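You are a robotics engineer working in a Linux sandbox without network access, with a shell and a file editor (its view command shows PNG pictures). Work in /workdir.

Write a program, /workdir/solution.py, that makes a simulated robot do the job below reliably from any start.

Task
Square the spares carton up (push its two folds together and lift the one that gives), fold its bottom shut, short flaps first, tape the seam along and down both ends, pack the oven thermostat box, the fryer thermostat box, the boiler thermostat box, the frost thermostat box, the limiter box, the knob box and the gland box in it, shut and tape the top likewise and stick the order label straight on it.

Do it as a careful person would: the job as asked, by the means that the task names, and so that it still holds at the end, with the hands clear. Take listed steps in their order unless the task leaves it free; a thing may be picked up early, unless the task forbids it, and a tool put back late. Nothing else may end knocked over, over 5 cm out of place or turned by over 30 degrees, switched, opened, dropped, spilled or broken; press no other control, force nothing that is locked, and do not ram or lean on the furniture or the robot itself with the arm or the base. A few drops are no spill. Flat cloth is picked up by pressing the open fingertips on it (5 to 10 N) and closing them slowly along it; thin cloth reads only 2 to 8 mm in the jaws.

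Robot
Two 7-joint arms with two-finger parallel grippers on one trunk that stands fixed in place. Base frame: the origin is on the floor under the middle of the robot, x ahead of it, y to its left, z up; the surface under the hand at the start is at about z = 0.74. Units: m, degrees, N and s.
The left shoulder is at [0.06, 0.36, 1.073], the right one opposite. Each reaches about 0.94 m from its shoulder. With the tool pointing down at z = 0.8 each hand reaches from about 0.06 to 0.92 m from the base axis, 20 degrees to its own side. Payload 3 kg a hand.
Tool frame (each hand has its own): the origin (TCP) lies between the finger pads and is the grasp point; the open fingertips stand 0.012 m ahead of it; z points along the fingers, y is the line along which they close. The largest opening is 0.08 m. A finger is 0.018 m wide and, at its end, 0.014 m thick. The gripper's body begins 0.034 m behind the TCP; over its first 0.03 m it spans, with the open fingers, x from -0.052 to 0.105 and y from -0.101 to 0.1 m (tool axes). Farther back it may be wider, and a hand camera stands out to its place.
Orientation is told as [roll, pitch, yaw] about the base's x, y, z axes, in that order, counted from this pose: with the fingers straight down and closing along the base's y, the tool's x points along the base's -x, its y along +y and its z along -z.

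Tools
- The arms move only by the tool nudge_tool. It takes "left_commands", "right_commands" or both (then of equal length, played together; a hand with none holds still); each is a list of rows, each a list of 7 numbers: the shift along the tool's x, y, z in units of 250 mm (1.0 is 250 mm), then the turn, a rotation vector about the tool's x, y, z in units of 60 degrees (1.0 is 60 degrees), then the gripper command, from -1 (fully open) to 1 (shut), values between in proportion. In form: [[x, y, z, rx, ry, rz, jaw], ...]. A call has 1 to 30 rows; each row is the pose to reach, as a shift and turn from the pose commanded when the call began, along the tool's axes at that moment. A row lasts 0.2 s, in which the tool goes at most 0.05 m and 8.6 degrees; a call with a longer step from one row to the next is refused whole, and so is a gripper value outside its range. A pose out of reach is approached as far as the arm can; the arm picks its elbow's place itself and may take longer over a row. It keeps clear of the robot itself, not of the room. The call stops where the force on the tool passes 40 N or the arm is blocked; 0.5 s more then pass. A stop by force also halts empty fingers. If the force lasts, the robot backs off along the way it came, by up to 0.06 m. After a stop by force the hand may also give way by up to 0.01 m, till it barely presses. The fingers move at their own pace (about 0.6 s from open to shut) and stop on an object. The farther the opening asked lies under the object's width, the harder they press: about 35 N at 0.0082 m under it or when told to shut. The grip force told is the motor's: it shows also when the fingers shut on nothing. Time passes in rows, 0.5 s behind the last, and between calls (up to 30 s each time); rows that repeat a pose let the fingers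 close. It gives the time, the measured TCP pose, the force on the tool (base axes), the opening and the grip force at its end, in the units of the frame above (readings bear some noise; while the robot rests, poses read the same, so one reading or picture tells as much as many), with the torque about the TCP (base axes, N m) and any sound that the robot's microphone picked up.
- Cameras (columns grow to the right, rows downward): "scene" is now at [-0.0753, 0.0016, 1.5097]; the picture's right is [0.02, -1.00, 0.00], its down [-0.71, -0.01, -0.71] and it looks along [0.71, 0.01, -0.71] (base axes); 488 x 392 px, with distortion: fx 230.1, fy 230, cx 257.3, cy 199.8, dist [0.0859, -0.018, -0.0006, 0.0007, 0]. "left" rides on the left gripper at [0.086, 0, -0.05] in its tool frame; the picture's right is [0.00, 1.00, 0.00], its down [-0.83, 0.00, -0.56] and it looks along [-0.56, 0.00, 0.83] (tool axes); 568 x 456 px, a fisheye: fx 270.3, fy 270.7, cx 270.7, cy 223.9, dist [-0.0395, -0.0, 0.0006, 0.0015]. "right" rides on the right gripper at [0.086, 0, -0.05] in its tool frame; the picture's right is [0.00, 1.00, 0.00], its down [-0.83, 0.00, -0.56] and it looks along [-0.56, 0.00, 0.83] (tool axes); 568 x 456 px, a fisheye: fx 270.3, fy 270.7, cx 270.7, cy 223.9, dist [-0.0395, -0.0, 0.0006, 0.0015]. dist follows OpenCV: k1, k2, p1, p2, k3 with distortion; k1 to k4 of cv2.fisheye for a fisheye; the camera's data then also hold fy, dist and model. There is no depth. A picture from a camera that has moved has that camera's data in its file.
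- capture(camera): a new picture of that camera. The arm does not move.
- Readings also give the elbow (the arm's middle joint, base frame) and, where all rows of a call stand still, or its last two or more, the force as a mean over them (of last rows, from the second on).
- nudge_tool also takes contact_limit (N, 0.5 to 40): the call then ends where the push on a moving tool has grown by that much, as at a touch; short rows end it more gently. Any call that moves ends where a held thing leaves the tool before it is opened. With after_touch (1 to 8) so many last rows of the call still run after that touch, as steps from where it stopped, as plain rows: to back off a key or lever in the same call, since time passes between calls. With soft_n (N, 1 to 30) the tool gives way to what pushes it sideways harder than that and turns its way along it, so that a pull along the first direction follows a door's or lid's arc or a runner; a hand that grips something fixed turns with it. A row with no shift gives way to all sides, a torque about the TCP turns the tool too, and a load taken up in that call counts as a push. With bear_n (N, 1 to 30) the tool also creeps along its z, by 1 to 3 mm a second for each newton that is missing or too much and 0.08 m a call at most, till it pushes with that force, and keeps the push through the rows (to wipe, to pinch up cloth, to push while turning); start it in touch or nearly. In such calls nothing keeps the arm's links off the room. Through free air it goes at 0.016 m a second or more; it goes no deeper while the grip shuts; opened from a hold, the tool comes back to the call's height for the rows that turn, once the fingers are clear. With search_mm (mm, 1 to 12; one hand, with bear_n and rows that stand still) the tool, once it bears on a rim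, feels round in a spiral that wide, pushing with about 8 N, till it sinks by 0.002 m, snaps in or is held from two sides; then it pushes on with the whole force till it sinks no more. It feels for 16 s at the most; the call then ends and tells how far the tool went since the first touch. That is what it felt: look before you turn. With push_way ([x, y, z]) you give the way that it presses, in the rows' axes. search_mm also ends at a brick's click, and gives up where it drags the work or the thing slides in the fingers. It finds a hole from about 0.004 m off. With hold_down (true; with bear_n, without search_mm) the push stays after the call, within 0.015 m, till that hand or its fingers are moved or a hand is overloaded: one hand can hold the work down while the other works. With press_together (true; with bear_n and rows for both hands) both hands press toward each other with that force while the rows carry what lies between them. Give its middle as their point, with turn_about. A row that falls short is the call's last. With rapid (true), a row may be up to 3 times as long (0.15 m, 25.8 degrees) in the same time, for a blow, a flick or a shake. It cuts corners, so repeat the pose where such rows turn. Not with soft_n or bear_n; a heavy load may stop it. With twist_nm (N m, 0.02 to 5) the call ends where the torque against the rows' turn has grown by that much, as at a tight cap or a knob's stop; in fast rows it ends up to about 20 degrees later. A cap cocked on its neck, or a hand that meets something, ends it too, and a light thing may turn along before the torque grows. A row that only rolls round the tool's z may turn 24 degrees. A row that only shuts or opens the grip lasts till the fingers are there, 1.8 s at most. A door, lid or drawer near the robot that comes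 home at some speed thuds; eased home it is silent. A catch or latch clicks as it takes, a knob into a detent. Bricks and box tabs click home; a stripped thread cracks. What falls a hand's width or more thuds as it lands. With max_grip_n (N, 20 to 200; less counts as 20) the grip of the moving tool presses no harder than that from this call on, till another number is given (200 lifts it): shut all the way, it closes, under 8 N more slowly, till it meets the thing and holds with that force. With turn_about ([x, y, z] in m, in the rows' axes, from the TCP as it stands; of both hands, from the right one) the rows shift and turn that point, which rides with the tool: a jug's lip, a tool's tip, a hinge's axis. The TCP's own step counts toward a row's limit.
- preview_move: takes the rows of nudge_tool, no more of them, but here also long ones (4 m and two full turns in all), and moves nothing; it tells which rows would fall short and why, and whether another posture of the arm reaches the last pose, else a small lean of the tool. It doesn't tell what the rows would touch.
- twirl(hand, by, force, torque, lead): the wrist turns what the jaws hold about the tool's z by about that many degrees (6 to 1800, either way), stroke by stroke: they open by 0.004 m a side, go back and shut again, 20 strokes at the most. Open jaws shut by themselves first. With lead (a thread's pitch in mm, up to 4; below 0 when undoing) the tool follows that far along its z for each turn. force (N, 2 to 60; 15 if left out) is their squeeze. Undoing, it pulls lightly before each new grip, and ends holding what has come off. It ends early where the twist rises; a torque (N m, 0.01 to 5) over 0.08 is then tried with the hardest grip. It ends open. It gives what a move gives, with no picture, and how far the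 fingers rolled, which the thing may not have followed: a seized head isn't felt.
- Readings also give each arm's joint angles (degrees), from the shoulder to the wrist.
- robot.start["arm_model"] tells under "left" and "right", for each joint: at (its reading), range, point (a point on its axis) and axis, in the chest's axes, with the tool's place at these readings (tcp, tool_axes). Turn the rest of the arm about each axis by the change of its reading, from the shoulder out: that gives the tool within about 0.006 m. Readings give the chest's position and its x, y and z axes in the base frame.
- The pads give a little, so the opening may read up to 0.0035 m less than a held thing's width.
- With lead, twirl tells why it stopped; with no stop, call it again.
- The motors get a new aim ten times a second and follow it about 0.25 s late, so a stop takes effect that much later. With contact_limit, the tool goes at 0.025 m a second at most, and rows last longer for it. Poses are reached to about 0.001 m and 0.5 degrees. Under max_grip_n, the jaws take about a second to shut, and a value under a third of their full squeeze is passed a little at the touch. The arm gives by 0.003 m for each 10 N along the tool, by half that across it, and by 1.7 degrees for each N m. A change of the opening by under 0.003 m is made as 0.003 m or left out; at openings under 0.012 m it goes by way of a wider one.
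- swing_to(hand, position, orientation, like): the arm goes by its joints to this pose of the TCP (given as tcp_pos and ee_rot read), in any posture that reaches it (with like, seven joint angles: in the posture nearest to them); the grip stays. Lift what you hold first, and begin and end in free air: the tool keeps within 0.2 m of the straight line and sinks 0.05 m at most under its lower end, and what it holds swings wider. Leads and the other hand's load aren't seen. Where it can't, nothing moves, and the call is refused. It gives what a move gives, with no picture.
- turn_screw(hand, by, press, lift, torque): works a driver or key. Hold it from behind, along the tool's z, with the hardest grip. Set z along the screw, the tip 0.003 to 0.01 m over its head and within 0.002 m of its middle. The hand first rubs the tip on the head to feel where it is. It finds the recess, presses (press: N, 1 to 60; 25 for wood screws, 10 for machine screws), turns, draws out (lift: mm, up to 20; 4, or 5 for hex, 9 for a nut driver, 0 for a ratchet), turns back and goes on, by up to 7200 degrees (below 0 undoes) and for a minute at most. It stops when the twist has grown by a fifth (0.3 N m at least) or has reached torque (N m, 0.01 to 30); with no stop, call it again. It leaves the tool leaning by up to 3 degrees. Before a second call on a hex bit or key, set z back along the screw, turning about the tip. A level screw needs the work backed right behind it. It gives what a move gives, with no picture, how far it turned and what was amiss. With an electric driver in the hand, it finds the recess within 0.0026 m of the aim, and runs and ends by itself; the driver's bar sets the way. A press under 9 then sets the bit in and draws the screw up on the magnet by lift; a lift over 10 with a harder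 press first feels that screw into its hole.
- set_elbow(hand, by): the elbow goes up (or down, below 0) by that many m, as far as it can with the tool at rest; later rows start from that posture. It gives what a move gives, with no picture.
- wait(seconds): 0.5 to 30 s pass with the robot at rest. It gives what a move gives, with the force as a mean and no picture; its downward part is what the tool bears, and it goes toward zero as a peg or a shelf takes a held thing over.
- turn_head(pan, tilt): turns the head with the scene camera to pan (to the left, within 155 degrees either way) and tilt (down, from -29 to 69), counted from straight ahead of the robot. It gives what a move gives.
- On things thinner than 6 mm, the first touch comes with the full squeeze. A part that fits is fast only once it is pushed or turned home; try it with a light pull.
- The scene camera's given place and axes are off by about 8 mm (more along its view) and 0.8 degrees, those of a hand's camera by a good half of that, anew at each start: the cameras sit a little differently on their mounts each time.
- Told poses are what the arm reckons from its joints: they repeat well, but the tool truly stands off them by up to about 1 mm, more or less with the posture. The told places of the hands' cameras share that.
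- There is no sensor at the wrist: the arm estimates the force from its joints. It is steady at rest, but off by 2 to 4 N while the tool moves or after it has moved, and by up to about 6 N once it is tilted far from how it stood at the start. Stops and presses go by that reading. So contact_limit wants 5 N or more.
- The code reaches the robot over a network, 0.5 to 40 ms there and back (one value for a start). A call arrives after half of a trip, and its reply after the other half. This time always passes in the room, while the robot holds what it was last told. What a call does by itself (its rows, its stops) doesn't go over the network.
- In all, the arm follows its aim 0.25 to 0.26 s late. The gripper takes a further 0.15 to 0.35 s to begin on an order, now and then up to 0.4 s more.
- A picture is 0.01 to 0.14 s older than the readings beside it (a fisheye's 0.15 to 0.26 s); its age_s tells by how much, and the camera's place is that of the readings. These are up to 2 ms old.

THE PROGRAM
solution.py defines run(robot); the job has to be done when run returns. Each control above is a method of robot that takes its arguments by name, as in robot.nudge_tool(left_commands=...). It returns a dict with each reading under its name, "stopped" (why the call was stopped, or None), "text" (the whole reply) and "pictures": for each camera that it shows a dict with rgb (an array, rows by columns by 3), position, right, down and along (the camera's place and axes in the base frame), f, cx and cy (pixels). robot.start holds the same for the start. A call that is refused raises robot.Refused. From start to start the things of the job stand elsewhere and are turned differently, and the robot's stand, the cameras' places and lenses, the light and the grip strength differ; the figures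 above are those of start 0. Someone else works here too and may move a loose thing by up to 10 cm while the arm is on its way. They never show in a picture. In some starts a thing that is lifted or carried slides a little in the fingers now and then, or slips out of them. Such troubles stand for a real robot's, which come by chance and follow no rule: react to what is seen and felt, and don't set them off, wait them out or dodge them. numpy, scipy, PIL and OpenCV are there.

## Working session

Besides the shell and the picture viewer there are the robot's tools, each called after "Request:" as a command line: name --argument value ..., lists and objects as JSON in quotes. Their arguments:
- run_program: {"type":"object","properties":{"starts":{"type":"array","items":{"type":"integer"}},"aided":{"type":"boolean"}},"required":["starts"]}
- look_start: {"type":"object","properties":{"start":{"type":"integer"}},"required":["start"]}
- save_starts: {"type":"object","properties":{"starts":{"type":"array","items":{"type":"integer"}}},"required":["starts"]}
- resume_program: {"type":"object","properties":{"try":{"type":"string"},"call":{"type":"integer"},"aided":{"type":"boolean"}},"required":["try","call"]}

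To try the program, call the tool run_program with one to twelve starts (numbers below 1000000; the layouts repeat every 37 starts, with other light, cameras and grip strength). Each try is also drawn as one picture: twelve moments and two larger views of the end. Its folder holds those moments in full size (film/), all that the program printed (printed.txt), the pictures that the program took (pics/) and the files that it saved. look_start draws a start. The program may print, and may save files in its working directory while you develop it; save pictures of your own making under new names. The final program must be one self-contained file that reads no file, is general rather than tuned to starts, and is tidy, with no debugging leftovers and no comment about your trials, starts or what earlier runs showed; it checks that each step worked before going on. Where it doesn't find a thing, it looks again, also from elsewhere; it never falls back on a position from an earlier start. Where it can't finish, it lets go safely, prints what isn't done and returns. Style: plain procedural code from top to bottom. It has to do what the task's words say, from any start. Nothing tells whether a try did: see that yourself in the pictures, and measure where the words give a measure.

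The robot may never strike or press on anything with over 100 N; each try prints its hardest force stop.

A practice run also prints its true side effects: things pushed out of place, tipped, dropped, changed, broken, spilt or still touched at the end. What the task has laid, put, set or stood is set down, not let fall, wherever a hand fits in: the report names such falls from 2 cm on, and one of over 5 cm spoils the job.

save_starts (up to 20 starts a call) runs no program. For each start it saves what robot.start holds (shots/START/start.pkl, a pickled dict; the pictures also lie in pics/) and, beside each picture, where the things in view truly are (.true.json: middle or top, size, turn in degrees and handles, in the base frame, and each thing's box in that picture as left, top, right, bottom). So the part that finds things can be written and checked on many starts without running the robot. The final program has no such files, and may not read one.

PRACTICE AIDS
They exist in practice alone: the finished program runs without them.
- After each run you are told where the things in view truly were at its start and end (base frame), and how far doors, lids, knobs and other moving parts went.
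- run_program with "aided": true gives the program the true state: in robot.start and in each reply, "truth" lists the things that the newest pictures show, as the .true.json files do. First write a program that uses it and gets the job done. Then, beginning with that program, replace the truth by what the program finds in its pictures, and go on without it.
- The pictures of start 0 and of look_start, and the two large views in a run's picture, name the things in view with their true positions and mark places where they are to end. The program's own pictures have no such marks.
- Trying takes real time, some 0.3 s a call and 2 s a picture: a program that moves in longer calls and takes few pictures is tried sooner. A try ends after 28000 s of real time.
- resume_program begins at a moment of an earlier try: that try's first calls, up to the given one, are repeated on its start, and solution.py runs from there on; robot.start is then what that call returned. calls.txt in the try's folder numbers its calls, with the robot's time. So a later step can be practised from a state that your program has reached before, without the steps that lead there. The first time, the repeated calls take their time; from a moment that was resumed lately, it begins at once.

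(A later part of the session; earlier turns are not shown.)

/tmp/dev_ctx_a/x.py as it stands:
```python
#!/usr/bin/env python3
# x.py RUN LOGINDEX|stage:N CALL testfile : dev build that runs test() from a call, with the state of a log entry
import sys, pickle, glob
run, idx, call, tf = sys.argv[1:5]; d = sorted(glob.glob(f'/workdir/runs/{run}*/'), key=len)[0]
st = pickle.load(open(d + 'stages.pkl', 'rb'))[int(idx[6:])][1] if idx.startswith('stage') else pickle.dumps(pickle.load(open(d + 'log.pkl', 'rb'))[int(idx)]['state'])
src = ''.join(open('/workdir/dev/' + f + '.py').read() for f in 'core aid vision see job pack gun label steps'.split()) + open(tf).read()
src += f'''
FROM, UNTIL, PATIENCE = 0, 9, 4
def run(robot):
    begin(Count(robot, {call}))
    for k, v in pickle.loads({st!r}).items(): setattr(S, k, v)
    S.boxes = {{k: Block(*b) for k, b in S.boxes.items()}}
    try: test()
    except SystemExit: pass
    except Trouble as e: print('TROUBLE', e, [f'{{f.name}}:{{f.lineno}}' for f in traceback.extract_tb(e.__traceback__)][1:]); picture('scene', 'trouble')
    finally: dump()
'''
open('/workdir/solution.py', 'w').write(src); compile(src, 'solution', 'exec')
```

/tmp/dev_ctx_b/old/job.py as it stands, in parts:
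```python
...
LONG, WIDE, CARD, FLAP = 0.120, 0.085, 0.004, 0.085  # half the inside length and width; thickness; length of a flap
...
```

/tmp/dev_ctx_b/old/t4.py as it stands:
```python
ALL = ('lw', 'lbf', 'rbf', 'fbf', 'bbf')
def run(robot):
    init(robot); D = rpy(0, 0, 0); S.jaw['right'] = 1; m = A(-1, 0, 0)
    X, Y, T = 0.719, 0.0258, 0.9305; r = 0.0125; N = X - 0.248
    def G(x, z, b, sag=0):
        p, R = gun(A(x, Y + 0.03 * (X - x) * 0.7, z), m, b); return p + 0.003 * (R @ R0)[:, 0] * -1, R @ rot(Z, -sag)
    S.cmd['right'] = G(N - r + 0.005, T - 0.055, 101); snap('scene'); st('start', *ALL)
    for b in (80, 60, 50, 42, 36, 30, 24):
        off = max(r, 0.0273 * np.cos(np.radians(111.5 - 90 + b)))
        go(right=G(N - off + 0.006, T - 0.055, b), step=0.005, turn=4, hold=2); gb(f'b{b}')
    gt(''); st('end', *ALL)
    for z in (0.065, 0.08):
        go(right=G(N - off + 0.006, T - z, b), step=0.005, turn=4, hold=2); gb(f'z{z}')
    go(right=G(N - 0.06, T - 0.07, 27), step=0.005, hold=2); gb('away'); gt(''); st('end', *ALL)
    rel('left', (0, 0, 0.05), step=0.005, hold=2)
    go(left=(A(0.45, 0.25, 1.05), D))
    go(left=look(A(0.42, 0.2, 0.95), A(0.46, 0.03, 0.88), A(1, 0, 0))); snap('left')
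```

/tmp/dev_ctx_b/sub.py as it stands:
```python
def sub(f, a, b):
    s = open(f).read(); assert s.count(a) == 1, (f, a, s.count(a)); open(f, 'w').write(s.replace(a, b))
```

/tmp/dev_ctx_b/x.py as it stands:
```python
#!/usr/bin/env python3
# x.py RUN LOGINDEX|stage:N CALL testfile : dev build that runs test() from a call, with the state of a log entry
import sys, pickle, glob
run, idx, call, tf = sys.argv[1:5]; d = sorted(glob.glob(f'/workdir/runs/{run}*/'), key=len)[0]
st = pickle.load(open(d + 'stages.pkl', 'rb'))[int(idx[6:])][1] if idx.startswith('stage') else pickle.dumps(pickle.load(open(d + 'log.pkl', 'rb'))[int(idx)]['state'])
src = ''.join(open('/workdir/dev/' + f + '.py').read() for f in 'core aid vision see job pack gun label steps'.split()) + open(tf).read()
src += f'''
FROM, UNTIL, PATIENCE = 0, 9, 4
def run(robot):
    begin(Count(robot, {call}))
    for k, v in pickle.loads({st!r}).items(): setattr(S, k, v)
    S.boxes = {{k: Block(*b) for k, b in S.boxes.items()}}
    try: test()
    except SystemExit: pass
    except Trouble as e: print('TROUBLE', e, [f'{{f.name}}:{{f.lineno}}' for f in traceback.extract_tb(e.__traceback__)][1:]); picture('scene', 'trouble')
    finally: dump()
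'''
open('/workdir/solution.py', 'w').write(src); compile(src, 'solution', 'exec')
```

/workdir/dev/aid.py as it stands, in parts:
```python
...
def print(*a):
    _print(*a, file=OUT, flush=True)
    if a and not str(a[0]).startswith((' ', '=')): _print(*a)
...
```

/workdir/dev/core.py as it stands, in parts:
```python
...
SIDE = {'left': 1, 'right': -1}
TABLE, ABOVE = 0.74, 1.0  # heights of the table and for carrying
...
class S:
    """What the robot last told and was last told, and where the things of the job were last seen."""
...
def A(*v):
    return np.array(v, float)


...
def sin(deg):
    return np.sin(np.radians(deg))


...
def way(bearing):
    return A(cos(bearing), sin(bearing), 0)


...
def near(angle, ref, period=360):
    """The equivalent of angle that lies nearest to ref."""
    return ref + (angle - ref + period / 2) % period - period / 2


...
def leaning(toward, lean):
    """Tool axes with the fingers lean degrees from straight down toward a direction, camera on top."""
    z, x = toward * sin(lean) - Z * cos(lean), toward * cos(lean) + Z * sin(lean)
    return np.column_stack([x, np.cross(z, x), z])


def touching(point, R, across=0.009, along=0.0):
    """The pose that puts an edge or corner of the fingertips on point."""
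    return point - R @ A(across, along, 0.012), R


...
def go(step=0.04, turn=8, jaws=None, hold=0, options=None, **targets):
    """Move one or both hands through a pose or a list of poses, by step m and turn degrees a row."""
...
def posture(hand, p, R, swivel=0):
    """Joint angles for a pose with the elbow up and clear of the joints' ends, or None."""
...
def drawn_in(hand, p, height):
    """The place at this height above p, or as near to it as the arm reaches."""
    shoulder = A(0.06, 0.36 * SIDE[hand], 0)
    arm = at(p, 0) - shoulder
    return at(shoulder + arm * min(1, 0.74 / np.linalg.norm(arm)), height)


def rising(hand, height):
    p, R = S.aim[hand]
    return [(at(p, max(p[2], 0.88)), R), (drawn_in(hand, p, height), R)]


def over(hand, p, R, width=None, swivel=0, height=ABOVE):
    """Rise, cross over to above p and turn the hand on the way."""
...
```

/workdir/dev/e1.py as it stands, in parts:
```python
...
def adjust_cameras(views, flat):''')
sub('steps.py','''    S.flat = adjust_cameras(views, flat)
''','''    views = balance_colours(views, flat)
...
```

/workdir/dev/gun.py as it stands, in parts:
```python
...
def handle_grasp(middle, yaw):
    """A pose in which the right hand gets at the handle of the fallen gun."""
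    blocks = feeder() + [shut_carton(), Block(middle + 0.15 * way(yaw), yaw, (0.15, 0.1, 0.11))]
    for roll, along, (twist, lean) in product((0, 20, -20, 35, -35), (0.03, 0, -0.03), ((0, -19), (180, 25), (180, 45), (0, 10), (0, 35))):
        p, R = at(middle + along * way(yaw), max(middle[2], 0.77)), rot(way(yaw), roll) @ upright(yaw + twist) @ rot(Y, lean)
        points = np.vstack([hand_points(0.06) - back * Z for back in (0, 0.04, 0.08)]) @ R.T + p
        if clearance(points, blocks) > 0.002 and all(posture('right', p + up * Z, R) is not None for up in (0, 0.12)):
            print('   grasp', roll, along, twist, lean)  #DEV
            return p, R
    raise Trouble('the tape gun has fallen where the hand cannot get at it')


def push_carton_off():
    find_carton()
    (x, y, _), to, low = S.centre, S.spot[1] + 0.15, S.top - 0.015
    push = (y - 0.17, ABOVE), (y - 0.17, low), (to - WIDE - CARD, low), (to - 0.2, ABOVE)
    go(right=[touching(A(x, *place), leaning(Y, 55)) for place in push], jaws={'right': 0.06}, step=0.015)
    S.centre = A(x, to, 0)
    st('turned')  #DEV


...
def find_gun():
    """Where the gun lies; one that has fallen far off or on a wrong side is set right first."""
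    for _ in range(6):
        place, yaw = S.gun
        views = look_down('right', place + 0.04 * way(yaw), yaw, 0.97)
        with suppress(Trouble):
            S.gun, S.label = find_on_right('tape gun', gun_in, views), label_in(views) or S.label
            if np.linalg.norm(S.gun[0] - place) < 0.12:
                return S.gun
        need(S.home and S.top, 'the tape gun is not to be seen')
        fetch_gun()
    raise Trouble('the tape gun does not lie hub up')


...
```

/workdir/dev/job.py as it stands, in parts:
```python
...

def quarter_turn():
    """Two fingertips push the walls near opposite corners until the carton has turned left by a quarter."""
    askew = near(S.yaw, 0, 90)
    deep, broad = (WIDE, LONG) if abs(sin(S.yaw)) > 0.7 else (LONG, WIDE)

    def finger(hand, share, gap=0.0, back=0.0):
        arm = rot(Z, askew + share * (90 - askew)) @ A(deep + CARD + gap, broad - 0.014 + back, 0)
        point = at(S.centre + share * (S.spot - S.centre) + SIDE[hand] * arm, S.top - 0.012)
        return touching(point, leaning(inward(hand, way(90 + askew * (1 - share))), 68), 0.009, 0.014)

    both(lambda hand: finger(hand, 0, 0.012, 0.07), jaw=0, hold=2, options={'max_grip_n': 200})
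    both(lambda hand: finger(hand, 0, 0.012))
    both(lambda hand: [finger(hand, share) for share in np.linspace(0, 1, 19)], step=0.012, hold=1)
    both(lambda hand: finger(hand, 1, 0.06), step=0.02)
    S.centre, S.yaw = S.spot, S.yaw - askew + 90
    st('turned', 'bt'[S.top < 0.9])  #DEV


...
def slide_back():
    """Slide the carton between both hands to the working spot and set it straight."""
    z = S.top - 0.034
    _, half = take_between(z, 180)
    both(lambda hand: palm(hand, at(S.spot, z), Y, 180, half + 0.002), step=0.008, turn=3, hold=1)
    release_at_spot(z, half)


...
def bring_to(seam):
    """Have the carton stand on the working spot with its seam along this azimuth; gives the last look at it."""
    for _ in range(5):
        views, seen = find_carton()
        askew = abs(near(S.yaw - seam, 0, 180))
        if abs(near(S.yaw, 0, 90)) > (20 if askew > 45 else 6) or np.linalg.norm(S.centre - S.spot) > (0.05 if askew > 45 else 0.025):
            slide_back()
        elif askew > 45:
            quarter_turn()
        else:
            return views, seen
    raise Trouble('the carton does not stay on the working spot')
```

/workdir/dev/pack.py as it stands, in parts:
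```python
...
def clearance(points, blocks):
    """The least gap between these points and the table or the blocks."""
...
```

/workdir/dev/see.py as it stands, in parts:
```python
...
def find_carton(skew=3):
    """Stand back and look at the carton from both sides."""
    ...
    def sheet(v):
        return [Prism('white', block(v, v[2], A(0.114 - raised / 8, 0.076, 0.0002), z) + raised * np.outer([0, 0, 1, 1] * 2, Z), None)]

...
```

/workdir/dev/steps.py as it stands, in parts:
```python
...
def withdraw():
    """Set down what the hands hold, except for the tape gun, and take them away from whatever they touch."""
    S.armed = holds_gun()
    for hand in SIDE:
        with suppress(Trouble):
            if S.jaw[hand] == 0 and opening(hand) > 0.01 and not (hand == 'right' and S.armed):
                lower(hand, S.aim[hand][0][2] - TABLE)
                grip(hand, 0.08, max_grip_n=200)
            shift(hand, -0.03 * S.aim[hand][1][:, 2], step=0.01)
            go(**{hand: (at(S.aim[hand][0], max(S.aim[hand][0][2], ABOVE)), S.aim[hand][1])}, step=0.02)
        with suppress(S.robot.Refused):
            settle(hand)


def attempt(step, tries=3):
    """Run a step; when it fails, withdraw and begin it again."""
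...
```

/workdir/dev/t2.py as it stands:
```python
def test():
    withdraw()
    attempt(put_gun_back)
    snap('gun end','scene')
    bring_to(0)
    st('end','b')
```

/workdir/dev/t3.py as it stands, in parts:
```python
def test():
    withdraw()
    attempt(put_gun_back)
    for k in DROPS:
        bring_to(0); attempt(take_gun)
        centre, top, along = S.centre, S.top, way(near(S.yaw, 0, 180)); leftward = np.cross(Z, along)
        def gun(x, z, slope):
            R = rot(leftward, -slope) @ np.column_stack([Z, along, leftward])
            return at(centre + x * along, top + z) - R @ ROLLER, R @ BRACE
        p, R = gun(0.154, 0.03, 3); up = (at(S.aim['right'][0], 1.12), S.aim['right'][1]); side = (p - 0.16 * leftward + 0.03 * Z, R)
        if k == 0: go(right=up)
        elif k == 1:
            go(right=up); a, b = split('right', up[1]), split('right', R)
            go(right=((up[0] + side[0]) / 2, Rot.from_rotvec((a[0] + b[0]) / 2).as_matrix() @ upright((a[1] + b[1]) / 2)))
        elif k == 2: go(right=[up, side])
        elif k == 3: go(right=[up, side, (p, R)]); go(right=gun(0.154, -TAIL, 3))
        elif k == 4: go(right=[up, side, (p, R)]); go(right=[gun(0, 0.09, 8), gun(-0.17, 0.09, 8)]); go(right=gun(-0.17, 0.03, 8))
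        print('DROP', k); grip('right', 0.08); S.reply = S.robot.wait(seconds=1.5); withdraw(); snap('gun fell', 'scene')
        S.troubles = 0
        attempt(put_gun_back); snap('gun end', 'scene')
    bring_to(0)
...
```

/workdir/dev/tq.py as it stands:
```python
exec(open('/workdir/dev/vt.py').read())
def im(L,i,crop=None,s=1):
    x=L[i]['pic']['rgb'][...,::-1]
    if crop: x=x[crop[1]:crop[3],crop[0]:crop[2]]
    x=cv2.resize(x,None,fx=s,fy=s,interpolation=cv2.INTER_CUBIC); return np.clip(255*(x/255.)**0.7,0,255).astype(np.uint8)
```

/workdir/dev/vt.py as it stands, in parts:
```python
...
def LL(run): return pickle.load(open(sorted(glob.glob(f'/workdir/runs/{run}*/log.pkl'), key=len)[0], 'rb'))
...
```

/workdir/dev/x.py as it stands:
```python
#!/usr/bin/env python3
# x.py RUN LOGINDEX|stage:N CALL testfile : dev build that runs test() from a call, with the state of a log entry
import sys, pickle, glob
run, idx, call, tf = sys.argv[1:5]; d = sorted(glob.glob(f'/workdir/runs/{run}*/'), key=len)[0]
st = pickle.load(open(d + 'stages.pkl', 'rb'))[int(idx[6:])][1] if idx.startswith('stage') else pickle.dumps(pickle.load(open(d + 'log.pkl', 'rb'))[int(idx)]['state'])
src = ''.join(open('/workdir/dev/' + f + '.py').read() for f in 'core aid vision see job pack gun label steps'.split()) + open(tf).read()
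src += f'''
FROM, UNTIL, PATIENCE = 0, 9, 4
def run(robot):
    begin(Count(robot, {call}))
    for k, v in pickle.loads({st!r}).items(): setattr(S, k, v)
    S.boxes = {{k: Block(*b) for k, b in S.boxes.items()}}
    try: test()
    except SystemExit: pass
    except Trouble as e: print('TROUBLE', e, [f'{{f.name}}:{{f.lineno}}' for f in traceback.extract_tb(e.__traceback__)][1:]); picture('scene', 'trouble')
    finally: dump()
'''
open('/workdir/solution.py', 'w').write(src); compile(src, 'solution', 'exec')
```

View /workdir/view/a.png

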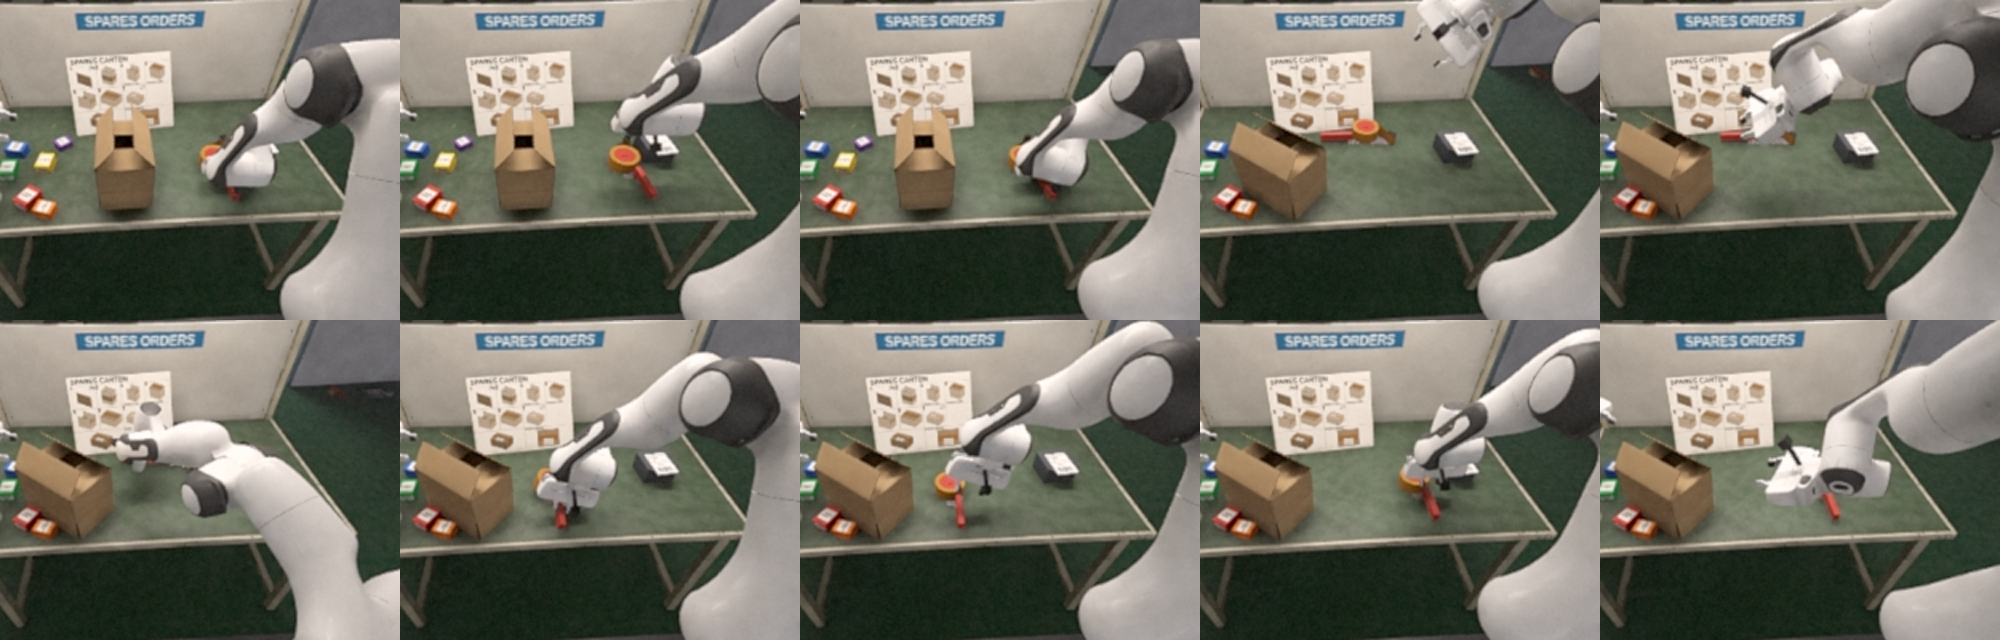

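```bash
cd /workdir/dev; cp job.py old/job_118.py; cat > /tmp/e.py <<'E'
from sub import sub
sub('job.py','''def quarter_turn():
    """Two fingertips push the walls near opposite corners until the carton has turned left by a quarter."""
    askew = near(S.yaw, 0, 90)
    deep, broad = (WIDE, LONG) if abs(sin(S.yaw)) > 0.7 else (LONG, WIDE)
''','''def turn_left(to):
    """Two fingertips push the walls near opposite corners until the carton stands straight again, on this place."""
    askew = near(S.yaw, 25, 90)
    deep, broad = (WIDE, LONG) if abs(sin(S.yaw - askew)) > 0.7 else (LONG, WIDE)
''')
sub('job.py',"share * (S.spot - S.centre) + SIDE","share * (to - S.centre) + SIDE")
sub('job.py',"way(90 + askew * (1 - share))","way(90 + min(askew, 20) * (1 - share))")
sub('job.py',"S.centre, S.yaw = S.spot, S.yaw - askew + 90","S.centre, S.yaw = to, S.yaw - askew + 90")
sub('job.py','''    for _ in range(5):
        views, seen = find_carton()
        askew = abs(near(S.yaw - seam, 0, 180))
        if abs(near(S.yaw, 0, 90)) > (20 if askew > 45 else 6) or np.linalg.norm(S.centre - S.spot) > (0.05 if askew > 45 else 0.025):
            slide_back()
        elif askew > 45:
            quarter_turn()
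''','''    for _ in range(6):
        views, seen = find_carton()
        askew, off, crosswise = abs(near(S.yaw, 0, 90)), np.linalg.norm(S.centre - S.spot), abs(near(S.yaw - seam, 0, 180)) > 45
        if askew > 20:
            turn_left(S.centre)
        elif crosswise and off < 0.05:
            turn_left(S.spot)
        elif askew > 6 or off > 0.025:
            slide_back()
''')
sub('gun.py',"(y - 0.17, ABOVE), (y - 0.17, low)","(y - 0.19, ABOVE), (y - 0.19, low)")
sub('gun.py',"    S.centre = A(x, to, 0)\n","    S.centre = A(x, max(y, to), 0)\n")
E
PYTHONPATH=. python3 /tmp/e.py; grep -n quarter_turn *.py | grep -v sol_; sed -i 's/DROPS = .*/DROPS = (2, 3, 4)/; 2,3d' t3.py; head -4 t3.py; ./x.py 118_start303 64 404 t3.py
```

```text
def test():
    for k in DROPS:
        bring_to(0); attempt(take_gun)
        centre, top, along = S.centre, S.top, way(near(S.yaw, 0, 180)); leftward = np.cross(Z, along)
```

Request:
resume_program --try "118_start303" --call 404 --aided true

```text
start 303: the program ran to its end; ended at 1614 s after 492 calls; force stops 0; side effects: none; picture: runs/119_start303/film.png
truly, at the start (base frame, m): oven thermostat box middle [0.563, 0.313, 0.76], turned -123.0 degrees; spares carton inside top [0.603, 0.015, 0.828], turned -90.0 degrees; fryer thermostat box middle [0.726, 0.273, 0.76], turned -109.0 degrees; boiler thermostat box middle [0.815, 0.405, 0.76], turned 167.0 degrees; frost thermostat box middle [0.703, 0.408, 0.76], turned -89.0 degrees; limiter box middle [0.868, 0.119, 0.758], turned 18.0 degrees; knob box middle [0.854, 0.034, 0.761], turned -57.0 degrees; gland box middle [0.849, 0.233, 0.755], turned 37.0 degrees; order label middle [0.732, -0.523, 0.815], turned -83.0 degrees; spares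 carton back wall middle [0.647, -0.155, 0.752], turned to 178.0 degrees (shut 90.0, open 0.0); spares carton back bottom flap middle [0.554, -0.155, 0.752], turned to 0.0 degrees (shut 90.0, open 0.0); spares carton back top flap middle [0.741, -0.155, 0.752], turned to 0.0 degrees (shut 90.0, open 0.0); red tape gun middle [0.669, -0.361, 0.769], turned 0.0 degrees; spares carton front bottom flap middle [0.554, 0.015, 0.742], turned to 0.0 degrees (shut 90.0, open 0.0); spares carton front top flap middle [0.742, 0.014, 0.742], turned to 0.0 degrees (shut 90.0, open 0.0); spares carton left wall middle [0.648, 0.05, 0.749], turned to 2.0 degrees (shut 90.0, open 0.0)
truly, at the end (base frame, m): spares carton middle [0.585, 0.129, 0.877], turned 92.0 degrees; oven thermostat box middle [0.562, 0.351, 0.76], turned -99.0 degrees; spares carton inside top [0.497, 0.127, 0.919], turned 92.0 degrees; fryer thermostat box middle [0.751, 0.291, 0.76], turned -94.0 degrees; boiler thermostat box middle [0.815, 0.405, 0.76], turned 167.0 degrees; frost thermostat box middle [0.703, 0.408, 0.76], turned -89.0 degrees; limiter box middle [0.5, 0.354, 0.758], turned 174.0 degrees; knob box middle [0.575, 0.437, 0.761], turned -90.0 degrees; gland box middle [0.849, 0.233, 0.755], turned 37.0 degrees; order label middle [0.743, -0.536, 0.815], turned -81.0 degrees; spares carton right bottom flap middle [0.494, 0.205, 0.923], turned to 86.9 degrees (shut 90.0, open 0.0); spares carton right wall middle [0.495, 0.249, 0.874], turned to 90.0 degrees (shut 90.0, open 0.0); spares carton front bottom flap middle [0.552, 0.128, 0.957], turned to 44.7 degrees (shut 90.0, open 0.0); red tape gun middle [0.557, 0.279, 0.789], turned 175.0 degrees; spares carton right top flap middle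 [0.497, 0.248, 0.784], turned to 0.6 degrees (shut 90.0, open 0.0); spares carton back bottom flap middle [0.439, 0.125, 0.954], turned to 43.9 degrees (shut 90.0, open 0.0)
truly, parts that move: spares carton back wall turns from 90 (shut) to 0 (open) degrees: 178 at the start, 90 to 178 on the way, 90 at the end; spares carton back bottom flap turns from 90 (shut) to 0 (open) degrees: 0 at the start, 0 to 66.1 on the way, 43.9 at the end; spares carton back top flap turns from 90 (shut) to 0 (open) degrees: 0 at the start, -2 to 1.6 on the way, -1.1 at the end; spares carton front bottom flap turns from 90 (shut) to 0 (open) degrees: 0 at the start, 0 to 78.3 on the way, 44.7 at the end; spares carton front top flap turns from 90 (shut) to 0 (open) degrees: 0 at the start, -1.3 to 4.7 on the way, 4.5 at the end; spares carton left wall turns from 90 (shut) to 0 (open) degrees: 2 at the start, 2 to 90.1 on the way, 90 at the end; spares carton right bottom flap turns from 90 (shut) to 0 (open) degrees: 86.6 at the start, 86.5 to 89.6 on the way, 86.9 at the end; spares carton right wall turns from 90 (shut) to 0 (open) degrees: 89.9 at the start, 89.6 to 90.1 on the way, 90 at the end
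take_gun: the tape gun is not to be seen
DROP 2
put_gun_back: a pose is out of reach
put_gun_back: a pose is out of reach
DROP 3
DROP 4
put_gun_back: the carton is not standing where it should
put_gun_back: the carton is not standing where it should
put_gun_back: the tape gun is not to be seen
TROUBLE the tape gun is not to be seen ['test:1868', 'attempt:1829', 'need:187']
```

```bash
cd /workdir/dev; cat /workdir/runs/119_start303/log.txt | cut -c1-150 | sed 's/dtype=float32//; s/array//g' | grep -v settle; cat > /tmp/q.py <<'E'
exec(open('/workdir/dev/tq.py').read())
L=LL('119_start303')
I=[i for i,e in enumerate(L) if e['cam']=='scene' and e['tag'] in ('trouble','gun fell','turned','gun pinched')][:18]
print([(i,L[i]['tag'],L[i]['call']) for i in I])
sheet([im(L,i,(150,90,400,290),1.4) for i in I],6)
E
python3 /tmp/q.py
```

```text
   carton [4 79] 7.3 sk-0 0.87 err [-3 -1] 1.3
   carton [1 0] -0.9 sk1 1.00 err [-0 0] 0.1
   gun [632 -511] 41.0 0.93 err [1 1] -0.0
   label [744 -535] 9.0 1.00 err [1 1] 0.0
take_gun: the tape gun is not to be seen
   TROUBLE call 421 t 751 ['take_gun:1468'] qL[-15 25 -2 110 70 93 42] qR[-14 17 13 112 -5 52  1]
   gun [632 -511] 41.6 1.00 err [2 1] 0.6
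   label [744 -535] 9.2 1.00 err [1 1] 0.2
   aside 0.04
   gun gripped [-40 18 -1] 41.0 0 0.0218
   force 26.2
DROP 2
   carton [1 0] -0.8 sk1 1.00 err [-0 0] 0.2
   turned F [3 -1 -0] [0 3 2] lag [-0 0 -0] [0 0 1] th=90  [638 138 921] 0.0
   handle ('[800 -337 765]', ([151., -28.,  -6.]), ([0.34, 0.  ], )) 0.96
   handle ('[784 -333 756]', ([159.,  -3.,  -7.]), ([0.16, 0.01], )) 0.81
   grasp 0 0.03 0 -19
put_gun_back: a pose is out of reach
   TROUBLE call 477 t 850 ['put_gun_back:1507', 'find_gun:1425', 'fetch_gun:1395', 'over:254', 'go:165'] qL[-13 25 -3 110 71 93 42] qR[ -2  63  9  20 
   handle ('[799 -351 764]', ([150., -29.,  -8.]), ([0.32, 0.  ], )) 0.93
   handle ('[782 -346 754]', ([157.,  -2.,  -8.]), ([0.16, 0.01], )) 0.81
   grasp 0 0.03 0 -19
put_gun_back: a pose is out of reach
   TROUBLE call 502 t 887 ['put_gun_back:1507', 'find_gun:1425', 'fetch_gun:1395', 'over:254', 'go:165'] qL[-15 26 -4 108 69 96 43] qR[ -7  59  20  29
   handle ('[795 -365 765]', ([148., -28.,  -6.]), ([0.36, 0.  ], )) 0.96
   handle ('[780 -361 756]', ([-25.,   3.,  -7.]), ([0.01, 0.14], )) 0.82
   grasp 0 0.03 0 -19
   refused qL[-17 27 -5 106 68 99 43] qR[ -8  63  25  23 -13 113 -152] [2 -0 1]
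   pinched 0.0218
   gun pinched [-60 -18 2] 156.0 176 0.0218
   gun down [-63 -17 9] 0.0 178 0.0218
   gun left [-87 -16 82] 0.0 176 0.0694
   handle ('[550 -129 773]', ([-0., -1., -7.]), ([0.16, 0.  ], )) 1.0
   handle ('[549 -129 775]', ([-0., -6., -7.]), ([0.19, 0.  ], )) 0.95
   grasp 0 0.03 0 -19
   pinched 0.0222
   gun pinched [-72 -18 8] 0.0 176 0.0222
   gun down [-72 -17 12] -1.0 102 0.0218
   gun left [-61 -42 81] -6.0 90 0.0702
   handle ('[539 -126 779]', ([171.,   6.,   8.]), ([0.  , 0.44], )) 0.88
   handle ('[539 -127 776]', ([170.,  11.,   9.]), ([0.01, 0.46], )) 0.89
   grasp 0 0.03 0 -19
   pinched 0.0355
   gun pinched [-56 6 -13] -4.0 90 0.0355
   gun down [-55 0 10] 3.0 40 0.0339
   gun left [-75 -48 86] -8.0 0 0.0698
   gun [598 -164] -7.7 1.00 err [3 0] 0.3
   gun end [-56 18 42] 41.0 0 0.0417
   carton [4 149] 1.5 sk1 0.97 err [-1 0] 0.5
   carton [0 1] -0.1 sk1 1.00 err [-1 1] -0.1
   gun [631 -511] 41.9 0.97 err [2 1] 0.9
   label [744 -535] 9.2 1.00 err [1 1] 0.2
   aside 0.04
   gun gripped [-40 17 -0] 42.0 0 0.0218
   force 25.6
DROP 3
   carton [-23 0] 1.0 sk0 0.96 err [-1 0] -0.0
   turned F [2 -2 -1] [0 2 2] lag [-0 0 -0] [0 -0 0] th=90  [612 138 921] 0.0
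   handle ('[907 -294 761]', ([122., -16., -11.]), ([0.15, 0.  ], )) 0.96
   handle ('[907 -290 758]', ([121., -14., -12.]), ([0.21, 0.01], )) 0.92
   grasp -20 0 0 10
   pinched 0.023
   gun pinched [-84 -18 -43] 121.0 164 0.023
   gun down [-88 -18 -43] 1.0 160 0.0218
   gun left [-120 -23 42] -7.0 176 0.0698
   handle ('[559 -119 773]', ([-8., -2., -6.]), ([0.16, 0.  ], )) 1.0
   handle ('[568 -119 784]', ([-7., 25., -7.]), ([0.24, 0.01], )) 0.94
   grasp 0 0.03 0 -19
   pinched 0.0218
   gun pinched [-61 -18 16] -7.0 176 0.0218
   gun down [-61 -19 16] -3.0 106 0.0222
   gun left [-46 -45 73] -1.0 90 0.0698
   handle ('[528 -140 780]', ([171.,   6.,   8.]), ([0.  , 0.45], )) 0.93
   handle ('[523 -142 778]', ([175.,  14.,   9.]), ([0.01, 0.48], )) 0.88
   grasp 0 0.03 0 -19
   pinched 0.0355
   gun pinched [-56 5 -11] 0.0 90 0.0355
   gun down [-56 -1 2] -5.0 40 0.0339
   gun left [-65 -74 56] -11.0 0 0.0698
   gun [586 -200] -10.9 0.98 err [2 0] 0.1
   gun end [-57 17 42] 42.0 0 0.0417
   carton [-23 147] 0.5 sk1 0.96 err [-1 -1] 0.5
   carton [1 1] -0.3 sk1 1.00 err [-1 1] -0.3
   gun [630 -511] 42.3 1.00 err [1 1] 0.3
   label [743 -536] 9.2 1.00 err [0 0] 0.2
   aside 0.04
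   gun gripped [-40 18 -0] 42.0 0 0.0218
   force 25.8
DROP 4
   gun fell [-373 38 260] -159.0 90 0.08
put_gun_back: the carton is not standing where it should
   TROUBLE call 823 t 1454 ['put_gun_back:1507', 'find_gun:1425', 'fetch_gun:1389'] qL[-19 15  0 126 68 92 37] qR[ 1 17 -23 124 70 98 35]
put_gun_back: the carton is not standing where it should
   TROUBLE call 850 t 1520 ['put_gun_back:1507', 'find_gun:1425', 'fetch_gun:1389'] qL[-19 15  1 126 68 92 37] qR[-28 16  8 125 65 92 37]
   carton [-120 -228] -13.2 sk-4 0.79 err [-28 39] -87.2
   turned F [2 -2 0] [-0 2 1] lag [-1 1 0] [0 -0 0] th=90  [497 127 919] 92.0
   handle [] -1
   handle [] -1
   handle [] -1
   handle [] -1
put_gun_back: the tape gun is not to be seen
   TROUBLE call 889 t 1611 ['put_gun_back:1507', 'find_gun:1425', 'fetch_gun:1392'] qL[-17 37  4 92 70 92 50] qR[-15 -9 -1 119  0 70 -36]
TROUBLE the tape gun is not to be seen ['test:1868', 'attempt:1829', 'need:187']
[(5, 'trouble', 422), (8, 'gun fell', 450), (15, 'turned', 469), (18, 'trouble', 478), (25, 'trouble', 503), (32, 'gun pinched', 532), (41, 'gun pinched', 563), (50, 'gun pinched', 593), (61, 'gun fell', 651), (68, 'turned', 671), (71, 'gun pinched', 682), (80, 'gun pinched', 712), (89, 'gun pinched', 741), (100, 'gun fell', 801), (111, 'trouble', 824), (122, 'trouble', 851), (131, 'turned', 877), (136, 'trouble', 890)]
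```

View /workdir/view/a.png

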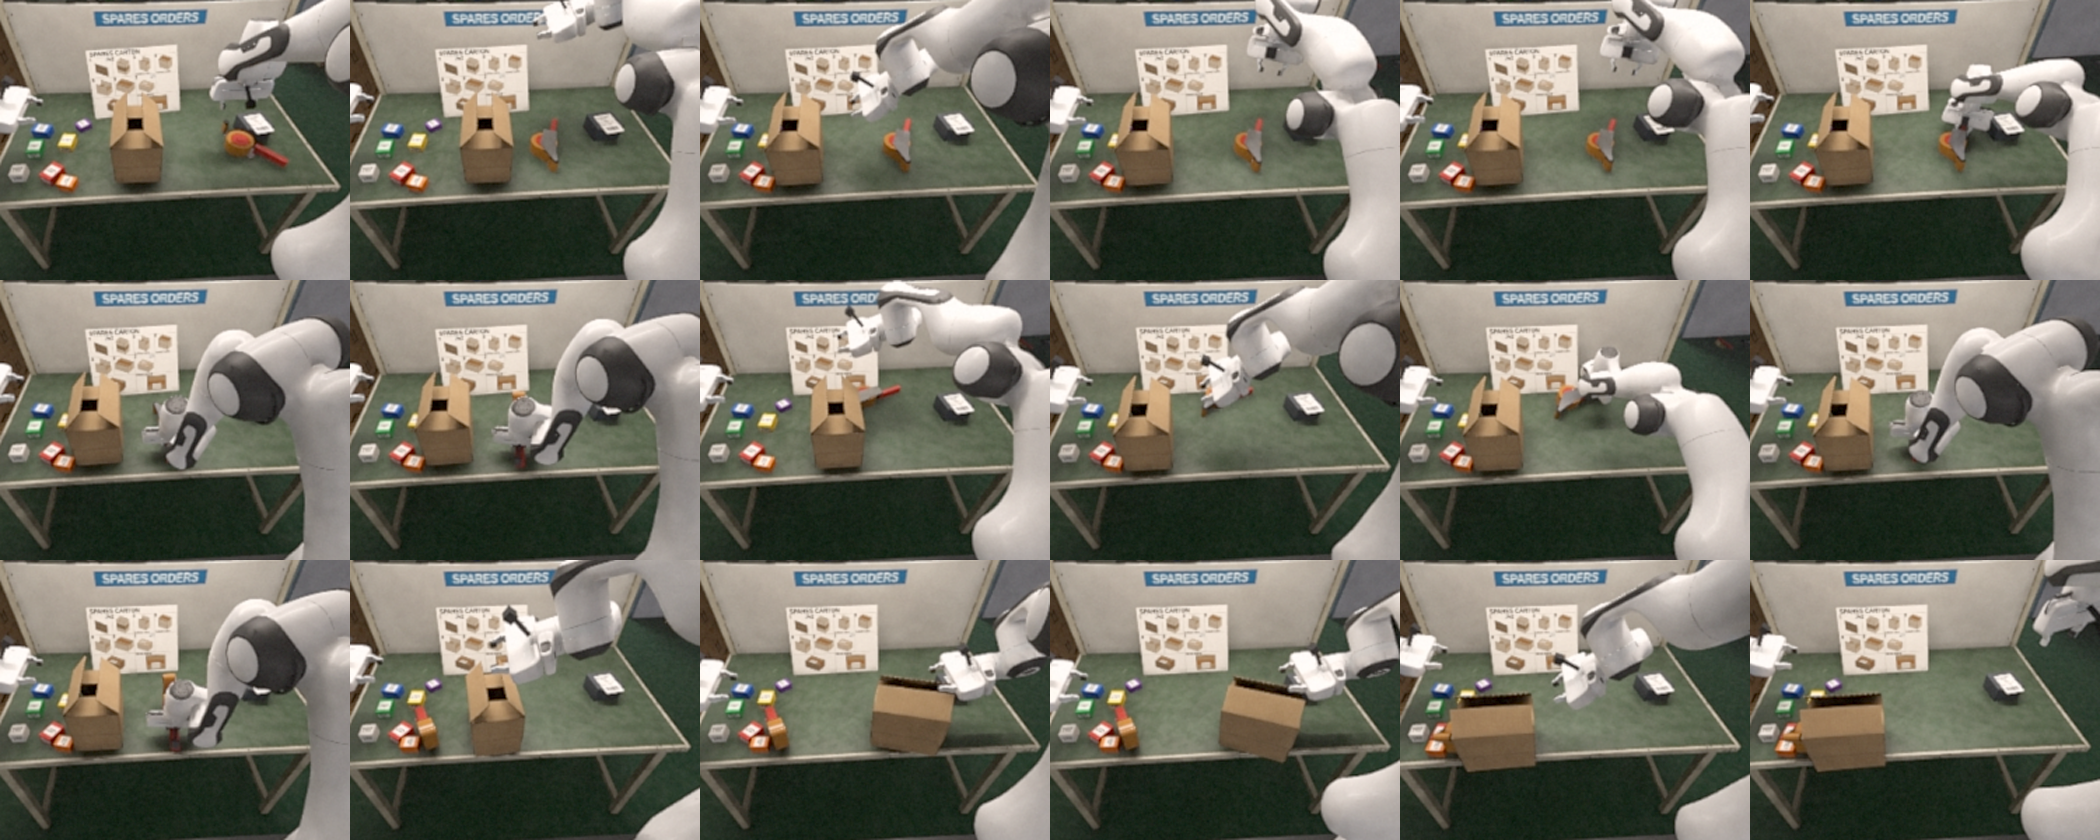

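```bash
cd /workdir/dev; cp core.py old/core_119.py; cat > /tmp/e.py <<'E'
from sub import sub
sub('core.py',"(drawn_in(hand, p, height), R)]\n\n\ndef over","(drawn_in(hand, p, max(p[2], height)), R)]\n\n\ndef over")
sub('steps.py',"max(S.aim[hand][0][2], ABOVE)), S.aim[hand][1])}, step=0.02)","max(S.aim[hand][0][2], 1.1)), S.aim[hand][1])}, step=0.02)")
sub('gun.py',"""        if clearance(points, blocks) > 0.002 and all(posture('right', p + up * Z, R) is not None for up in (0, 0.12)):
""","""        route = p + 0.01 * X, p + 0.12 * Z, drawn_in('right', p - 0.08 * R[:, 2], 1.05) + 0.02 * X
        if clearance(points, blocks) > 0.002 and all(posture('right', q, R) is not None for q in route):
""")
E
PYTHONPATH=. python3 /tmp/e.py; ./x.py 107_start9 115 552 t2.py; tail -12 /workdir/runs/107_start9/log.txt | cut -c1-200
```

```text
   gun [660 -246] -1.8 0.98 err [2 -2] 0.2
   aside 0.0
   gun gripped [-40 18 0] -2.0 0 0.022
   force 21.3
tape_seam: stopped in row 4 (right hand): the held thing left the tool; the commanded pose is now the measured one
   TROUBLE call 552 t 1102 ['tape_seam:1542', 'tape:1328', 'go:162'] qL[ -9 30 -18 104 71 104 40] qR[ 12  3 -1 122 -7 36 18]
   carton [-1 -2] 0.1 sk-0 0.86 err [0 -0] 0.1
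take_gun: the tape gun is not to be seen
   TROUBLE call 572 t 1128 ['take_gun:1266', 'find_gun:1246'] qL[ -9 30 -17 104 70 104 40] qR[ 15 -10 -29 118 -5 71 -32]
   settle right (array([ 20., -11., -34., 119.,  -6.,  71., -31.]), array([-16.,  -9.,   0., 119.,  -0.,  70., -36.])) [1 -1 1]
take_gun: the tape gun is not to be seen
   TROUBLE call 590 t 1151 ['take_gun:1266', 'find_gun:1246'] qL[-12 32 -18 100 69 107 41] qR[-15 -9 -1 119  0 70 -36]
```

Request:
resume_program --try "107_start9" --call 552 --aided true

```text
start 9: the program ran to its end; ended at 1139 s after 22 calls; force stops 1, the hardest at 48 N; side effects: none; picture: runs/120_start9/film.png
truly, at the start (base frame, m): oven thermostat box middle [0.585, 0.365, 0.76], turned -88.0 degrees; spares carton inside top [0.64, 0.17, 0.828], turned -90.0 degrees; fryer thermostat box middle [0.874, 0.353, 0.76], turned 77.0 degrees; boiler thermostat box middle [0.817, 0.541, 0.76], turned -103.0 degrees; frost thermostat box middle [0.67, 0.356, 0.76], turned 0.0 degrees; limiter box middle [0.746, 0.362, 0.758], turned -169.0 degrees; knob box middle [0.66, 0.555, 0.761], turned -121.0 degrees; gland box middle [0.878, 0.272, 0.755], turned 179.0 degrees; order label middle [0.725, -0.385, 0.815], turned -90.0 degrees; spares carton back bottom flap middle [0.591, 0.0, 0.752], turned to 0.0 degrees (shut 90.0, open 0.0); spares carton back wall middle [0.685, 0.0, 0.752], turned to 178.0 degrees (shut 90.0, open 0.0); spares carton front bottom flap middle [0.591, 0.17, 0.742], turned to 0.0 degrees (shut 90.0, open 0.0); spares carton left bottom flap middle [0.595, 0.205, 0.749], turned to 0.0 degrees (shut 90.0, open 0.0); spares carton left wall middle [0.685, 0.205, 0.749],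 turned to 2.0 degrees (shut 90.0, open 0.0); spares carton back top flap middle [0.779, 0.0, 0.752], turned to 0.0 degrees (shut 90.0, open 0.0); red tape gun middle [0.704, -0.225, 0.769], turned 0.0 degrees
truly, at the end (base frame, m): spares carton middle [0.633, 0.153, 0.792], turned 0.0 degrees; order label middle [0.725, -0.385, 0.815], turned -90.0 degrees; red tape gun middle [0.7, -0.229, 0.769], turned -2.0 degrees; label feeder middle [0.751, -0.385, 0.777], turned -90.0 degrees; spares carton back wall middle [0.634, -0.021, 0.792], turned to 90.2 degrees (shut 90.0, open 0.0); spares carton back top flap middle [0.634, 0.022, 0.843], turned to 90.2 degrees (shut 90.0, open 0.0); spares carton front top flap middle [0.633, 0.11, 0.843], turned to 90.3 degrees (shut 90.0, open 0.0); spares carton right top flap middle [0.712, 0.066, 0.839], turned to 90.0 degrees (shut 90.0, open 0.0); spares carton left top flap middle [0.555, 0.066, 0.839], turned to 90.0 degrees (shut 90.0, open 0.0); spares carton left wall middle [0.512, 0.065, 0.792], turned to 89.8 degrees (shut 90.0, open 0.0)
truly, parts that move: spares carton back bottom flap turns from 90 (shut) to 0 (open) degrees: 0 at the start, 0 to 90.3 on the way, 90 at the end; spares carton back wall turns from 90 (shut) to 0 (open) degrees: 178 at the start, 45 to 178 on the way, 90.2 at the end; spares carton front bottom flap turns from 90 (shut) to 0 (open) degrees: 0 at the start, 0 to 90.3 on the way, 90 at the end; spares carton left bottom flap turns from 90 (shut) to 0 (open) degrees: 0 at the start, 0 to 99.1 on the way, 89.7 at the end; spares carton left wall turns from 90 (shut) to 0 (open) degrees: 2 at the start, 2 to 135 on the way, 89.8 at the end; spares carton back top flap turns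 from 90 (shut) to 0 (open) degrees: 0 at the start, -24.9 to 90.3 on the way, 90.2 at the end; spares carton left top flap turns from 90 (shut) to 0 (open) degrees: 0 at the start, 0 to 99.4 on the way, 90 at the end; spares carton front top flap turns from 90 (shut) to 0 (open) degrees: 0 at the start, -24.2 to 90.3 on the way, 90.3 at the end
```

```bash
cd /workdir/dev; python3 - <<'E'
s=open('t3.py').read()
s=s.replace('def test():\n','''def test():
    withdraw(); attempt(put_gun_back)
    for off, far in ((0.1, 0.0), (-0.1, 0.0), (0.1, 0.06)):
        bring_to(0); x, y, _ = S.centre; low = S.top - 0.015
        go(right=[touching(A(x + off, *q), leaning(Y, 55)) for q in ((y - 0.15, ABOVE), (y - 0.15, low), (y + 0.03 + far, low), (y - 0.1, ABOVE))], jaws={'right': 0}, step=0.015)
        print('PUSHED')
''').replace('DROPS = (2, 3, 4)','DROPS = (1, 2, 3, 1, 3)')
s=s.replace("        attempt(put_gun_back); snap","        attempt(put_gun_back); snap")
open('t4.py','w').write(s)
E
./x.py 107_start9 115 552 t4.py
```

```text
(no output)
```

Request:
resume_program --try "107_start9" --call 552 --aided true

```text
start 9: the program ran to its end; ended at 1451 s after 209 calls; force stops 0; side effects: none; picture: runs/121_start9/film.png
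truly, at the start (base frame, m): oven thermostat box middle [0.585, 0.365, 0.76], turned -88.0 degrees; spares carton inside top [0.64, 0.17, 0.828], turned -90.0 degrees; fryer thermostat box middle [0.874, 0.353, 0.76], turned 77.0 degrees; boiler thermostat box middle [0.817, 0.541, 0.76], turned -103.0 degrees; frost thermostat box middle [0.67, 0.356, 0.76], turned 0.0 degrees; limiter box middle [0.746, 0.362, 0.758], turned -169.0 degrees; knob box middle [0.66, 0.555, 0.761], turned -121.0 degrees; gland box middle [0.878, 0.272, 0.755], turned 179.0 degrees; order label middle [0.725, -0.385, 0.815], turned -90.0 degrees; spares carton back bottom flap middle [0.591, 0.0, 0.752], turned to 0.0 degrees (shut 90.0, open 0.0); spares carton back wall middle [0.685, 0.0, 0.752], turned to 178.0 degrees (shut 90.0, open 0.0); spares carton front bottom flap middle [0.591, 0.17, 0.742], turned to 0.0 degrees (shut 90.0, open 0.0); spares carton left bottom flap middle [0.595, 0.205, 0.749], turned to 0.0 degrees (shut 90.0, open 0.0); spares carton left wall middle [0.685, 0.205, 0.749], turned to 2.0 degrees (shut 90.0, open 0.0); spares carton back top flap middle [0.779, 0.0, 0.752], turned to 0.0 degrees (shut 90.0, open 0.0); red tape gun middle [0.704, -0.225, 0.769], turned 0.0 degrees
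truly, at the end (base frame, m): spares carton middle [0.633, 0.303, 0.792], turned 1.0 degrees; spares carton inside top [0.634, 0.216, 0.748], turned 1.0 degrees; order label middle [0.725, -0.385, 0.815], turned -90.0 degrees; spares carton back top flap middle [0.635, 0.172, 0.843], turned to 90.0 degrees (shut 90.0, open 0.0); spares carton right top flap middle [0.713, 0.217, 0.839], turned to 89.8 degrees (shut 90.0, open 0.0); spares carton back wall middle [0.635, 0.129, 0.792], turned to 90.2 degrees (shut 90.0, open 0.0); spares carton front top flap middle [0.633, 0.26, 0.843], turned to 90.0 degrees (shut 90.0, open 0.0); red tape gun middle [0.888, -0.018, 0.767], turned -76.0 degrees; spares carton left top flap middle [0.555, 0.215, 0.839], turned to 89.8 degrees (shut 90.0, open 0.0); spares carton left wall middle [0.512, 0.215, 0.792], turned to 89.8 degrees (shut 90.0, open 0.0)
truly, parts that move: spares carton back bottom flap turns from 90 (shut) to 0 (open) degrees: 0 at the start, 0 to 90.1 on the way, 90.1 at the end; spares carton back wall turns from 90 (shut) to 0 (open) degrees: 178 at the start, 90.2 to 178 on the way, 90.2 at the end; spares carton front bottom flap turns from 90 (shut) to 0 (open) degrees: 0 at the start, 0 to 0 on the way, 0 at the end; spares carton left bottom flap turns from 90 (shut) to 0 (open) degrees: 0 at the start, 0 to 0 on the way, 0 at the end; spares carton left wall turns from 90 (shut) to 0 (open) degrees: 2 at the start, 2 to 89.8 on the way, 89.8 at the end; spares carton back top flap turns from 90 (shut) to 0 (open) degrees: 0 at the start, 0 to 90.2 on the way, 90 at the end; spares carton right top flap turns from 90 (shut) to 0 (open) degrees: 90 at the start, 89.8 to 90 on the way, 89.8 at the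 end; spares carton right wall turns from 90 (shut) to 0 (open) degrees: 89.8 at the start, 89.8 to 89.8 on the way, 89.8 at the end
PUSHED
PUSHED
PUSHED
DROP 1
put_gun_back: the tape gun has fallen where the hand cannot get at it
put_gun_back: the tape gun has fallen where the hand cannot get at it
put_gun_back: the tape gun has fallen where the hand cannot get at it
TROUBLE the tape gun has fallen where the hand cannot get at it ['test:1874', 'attempt:1830', 'need:187']
```

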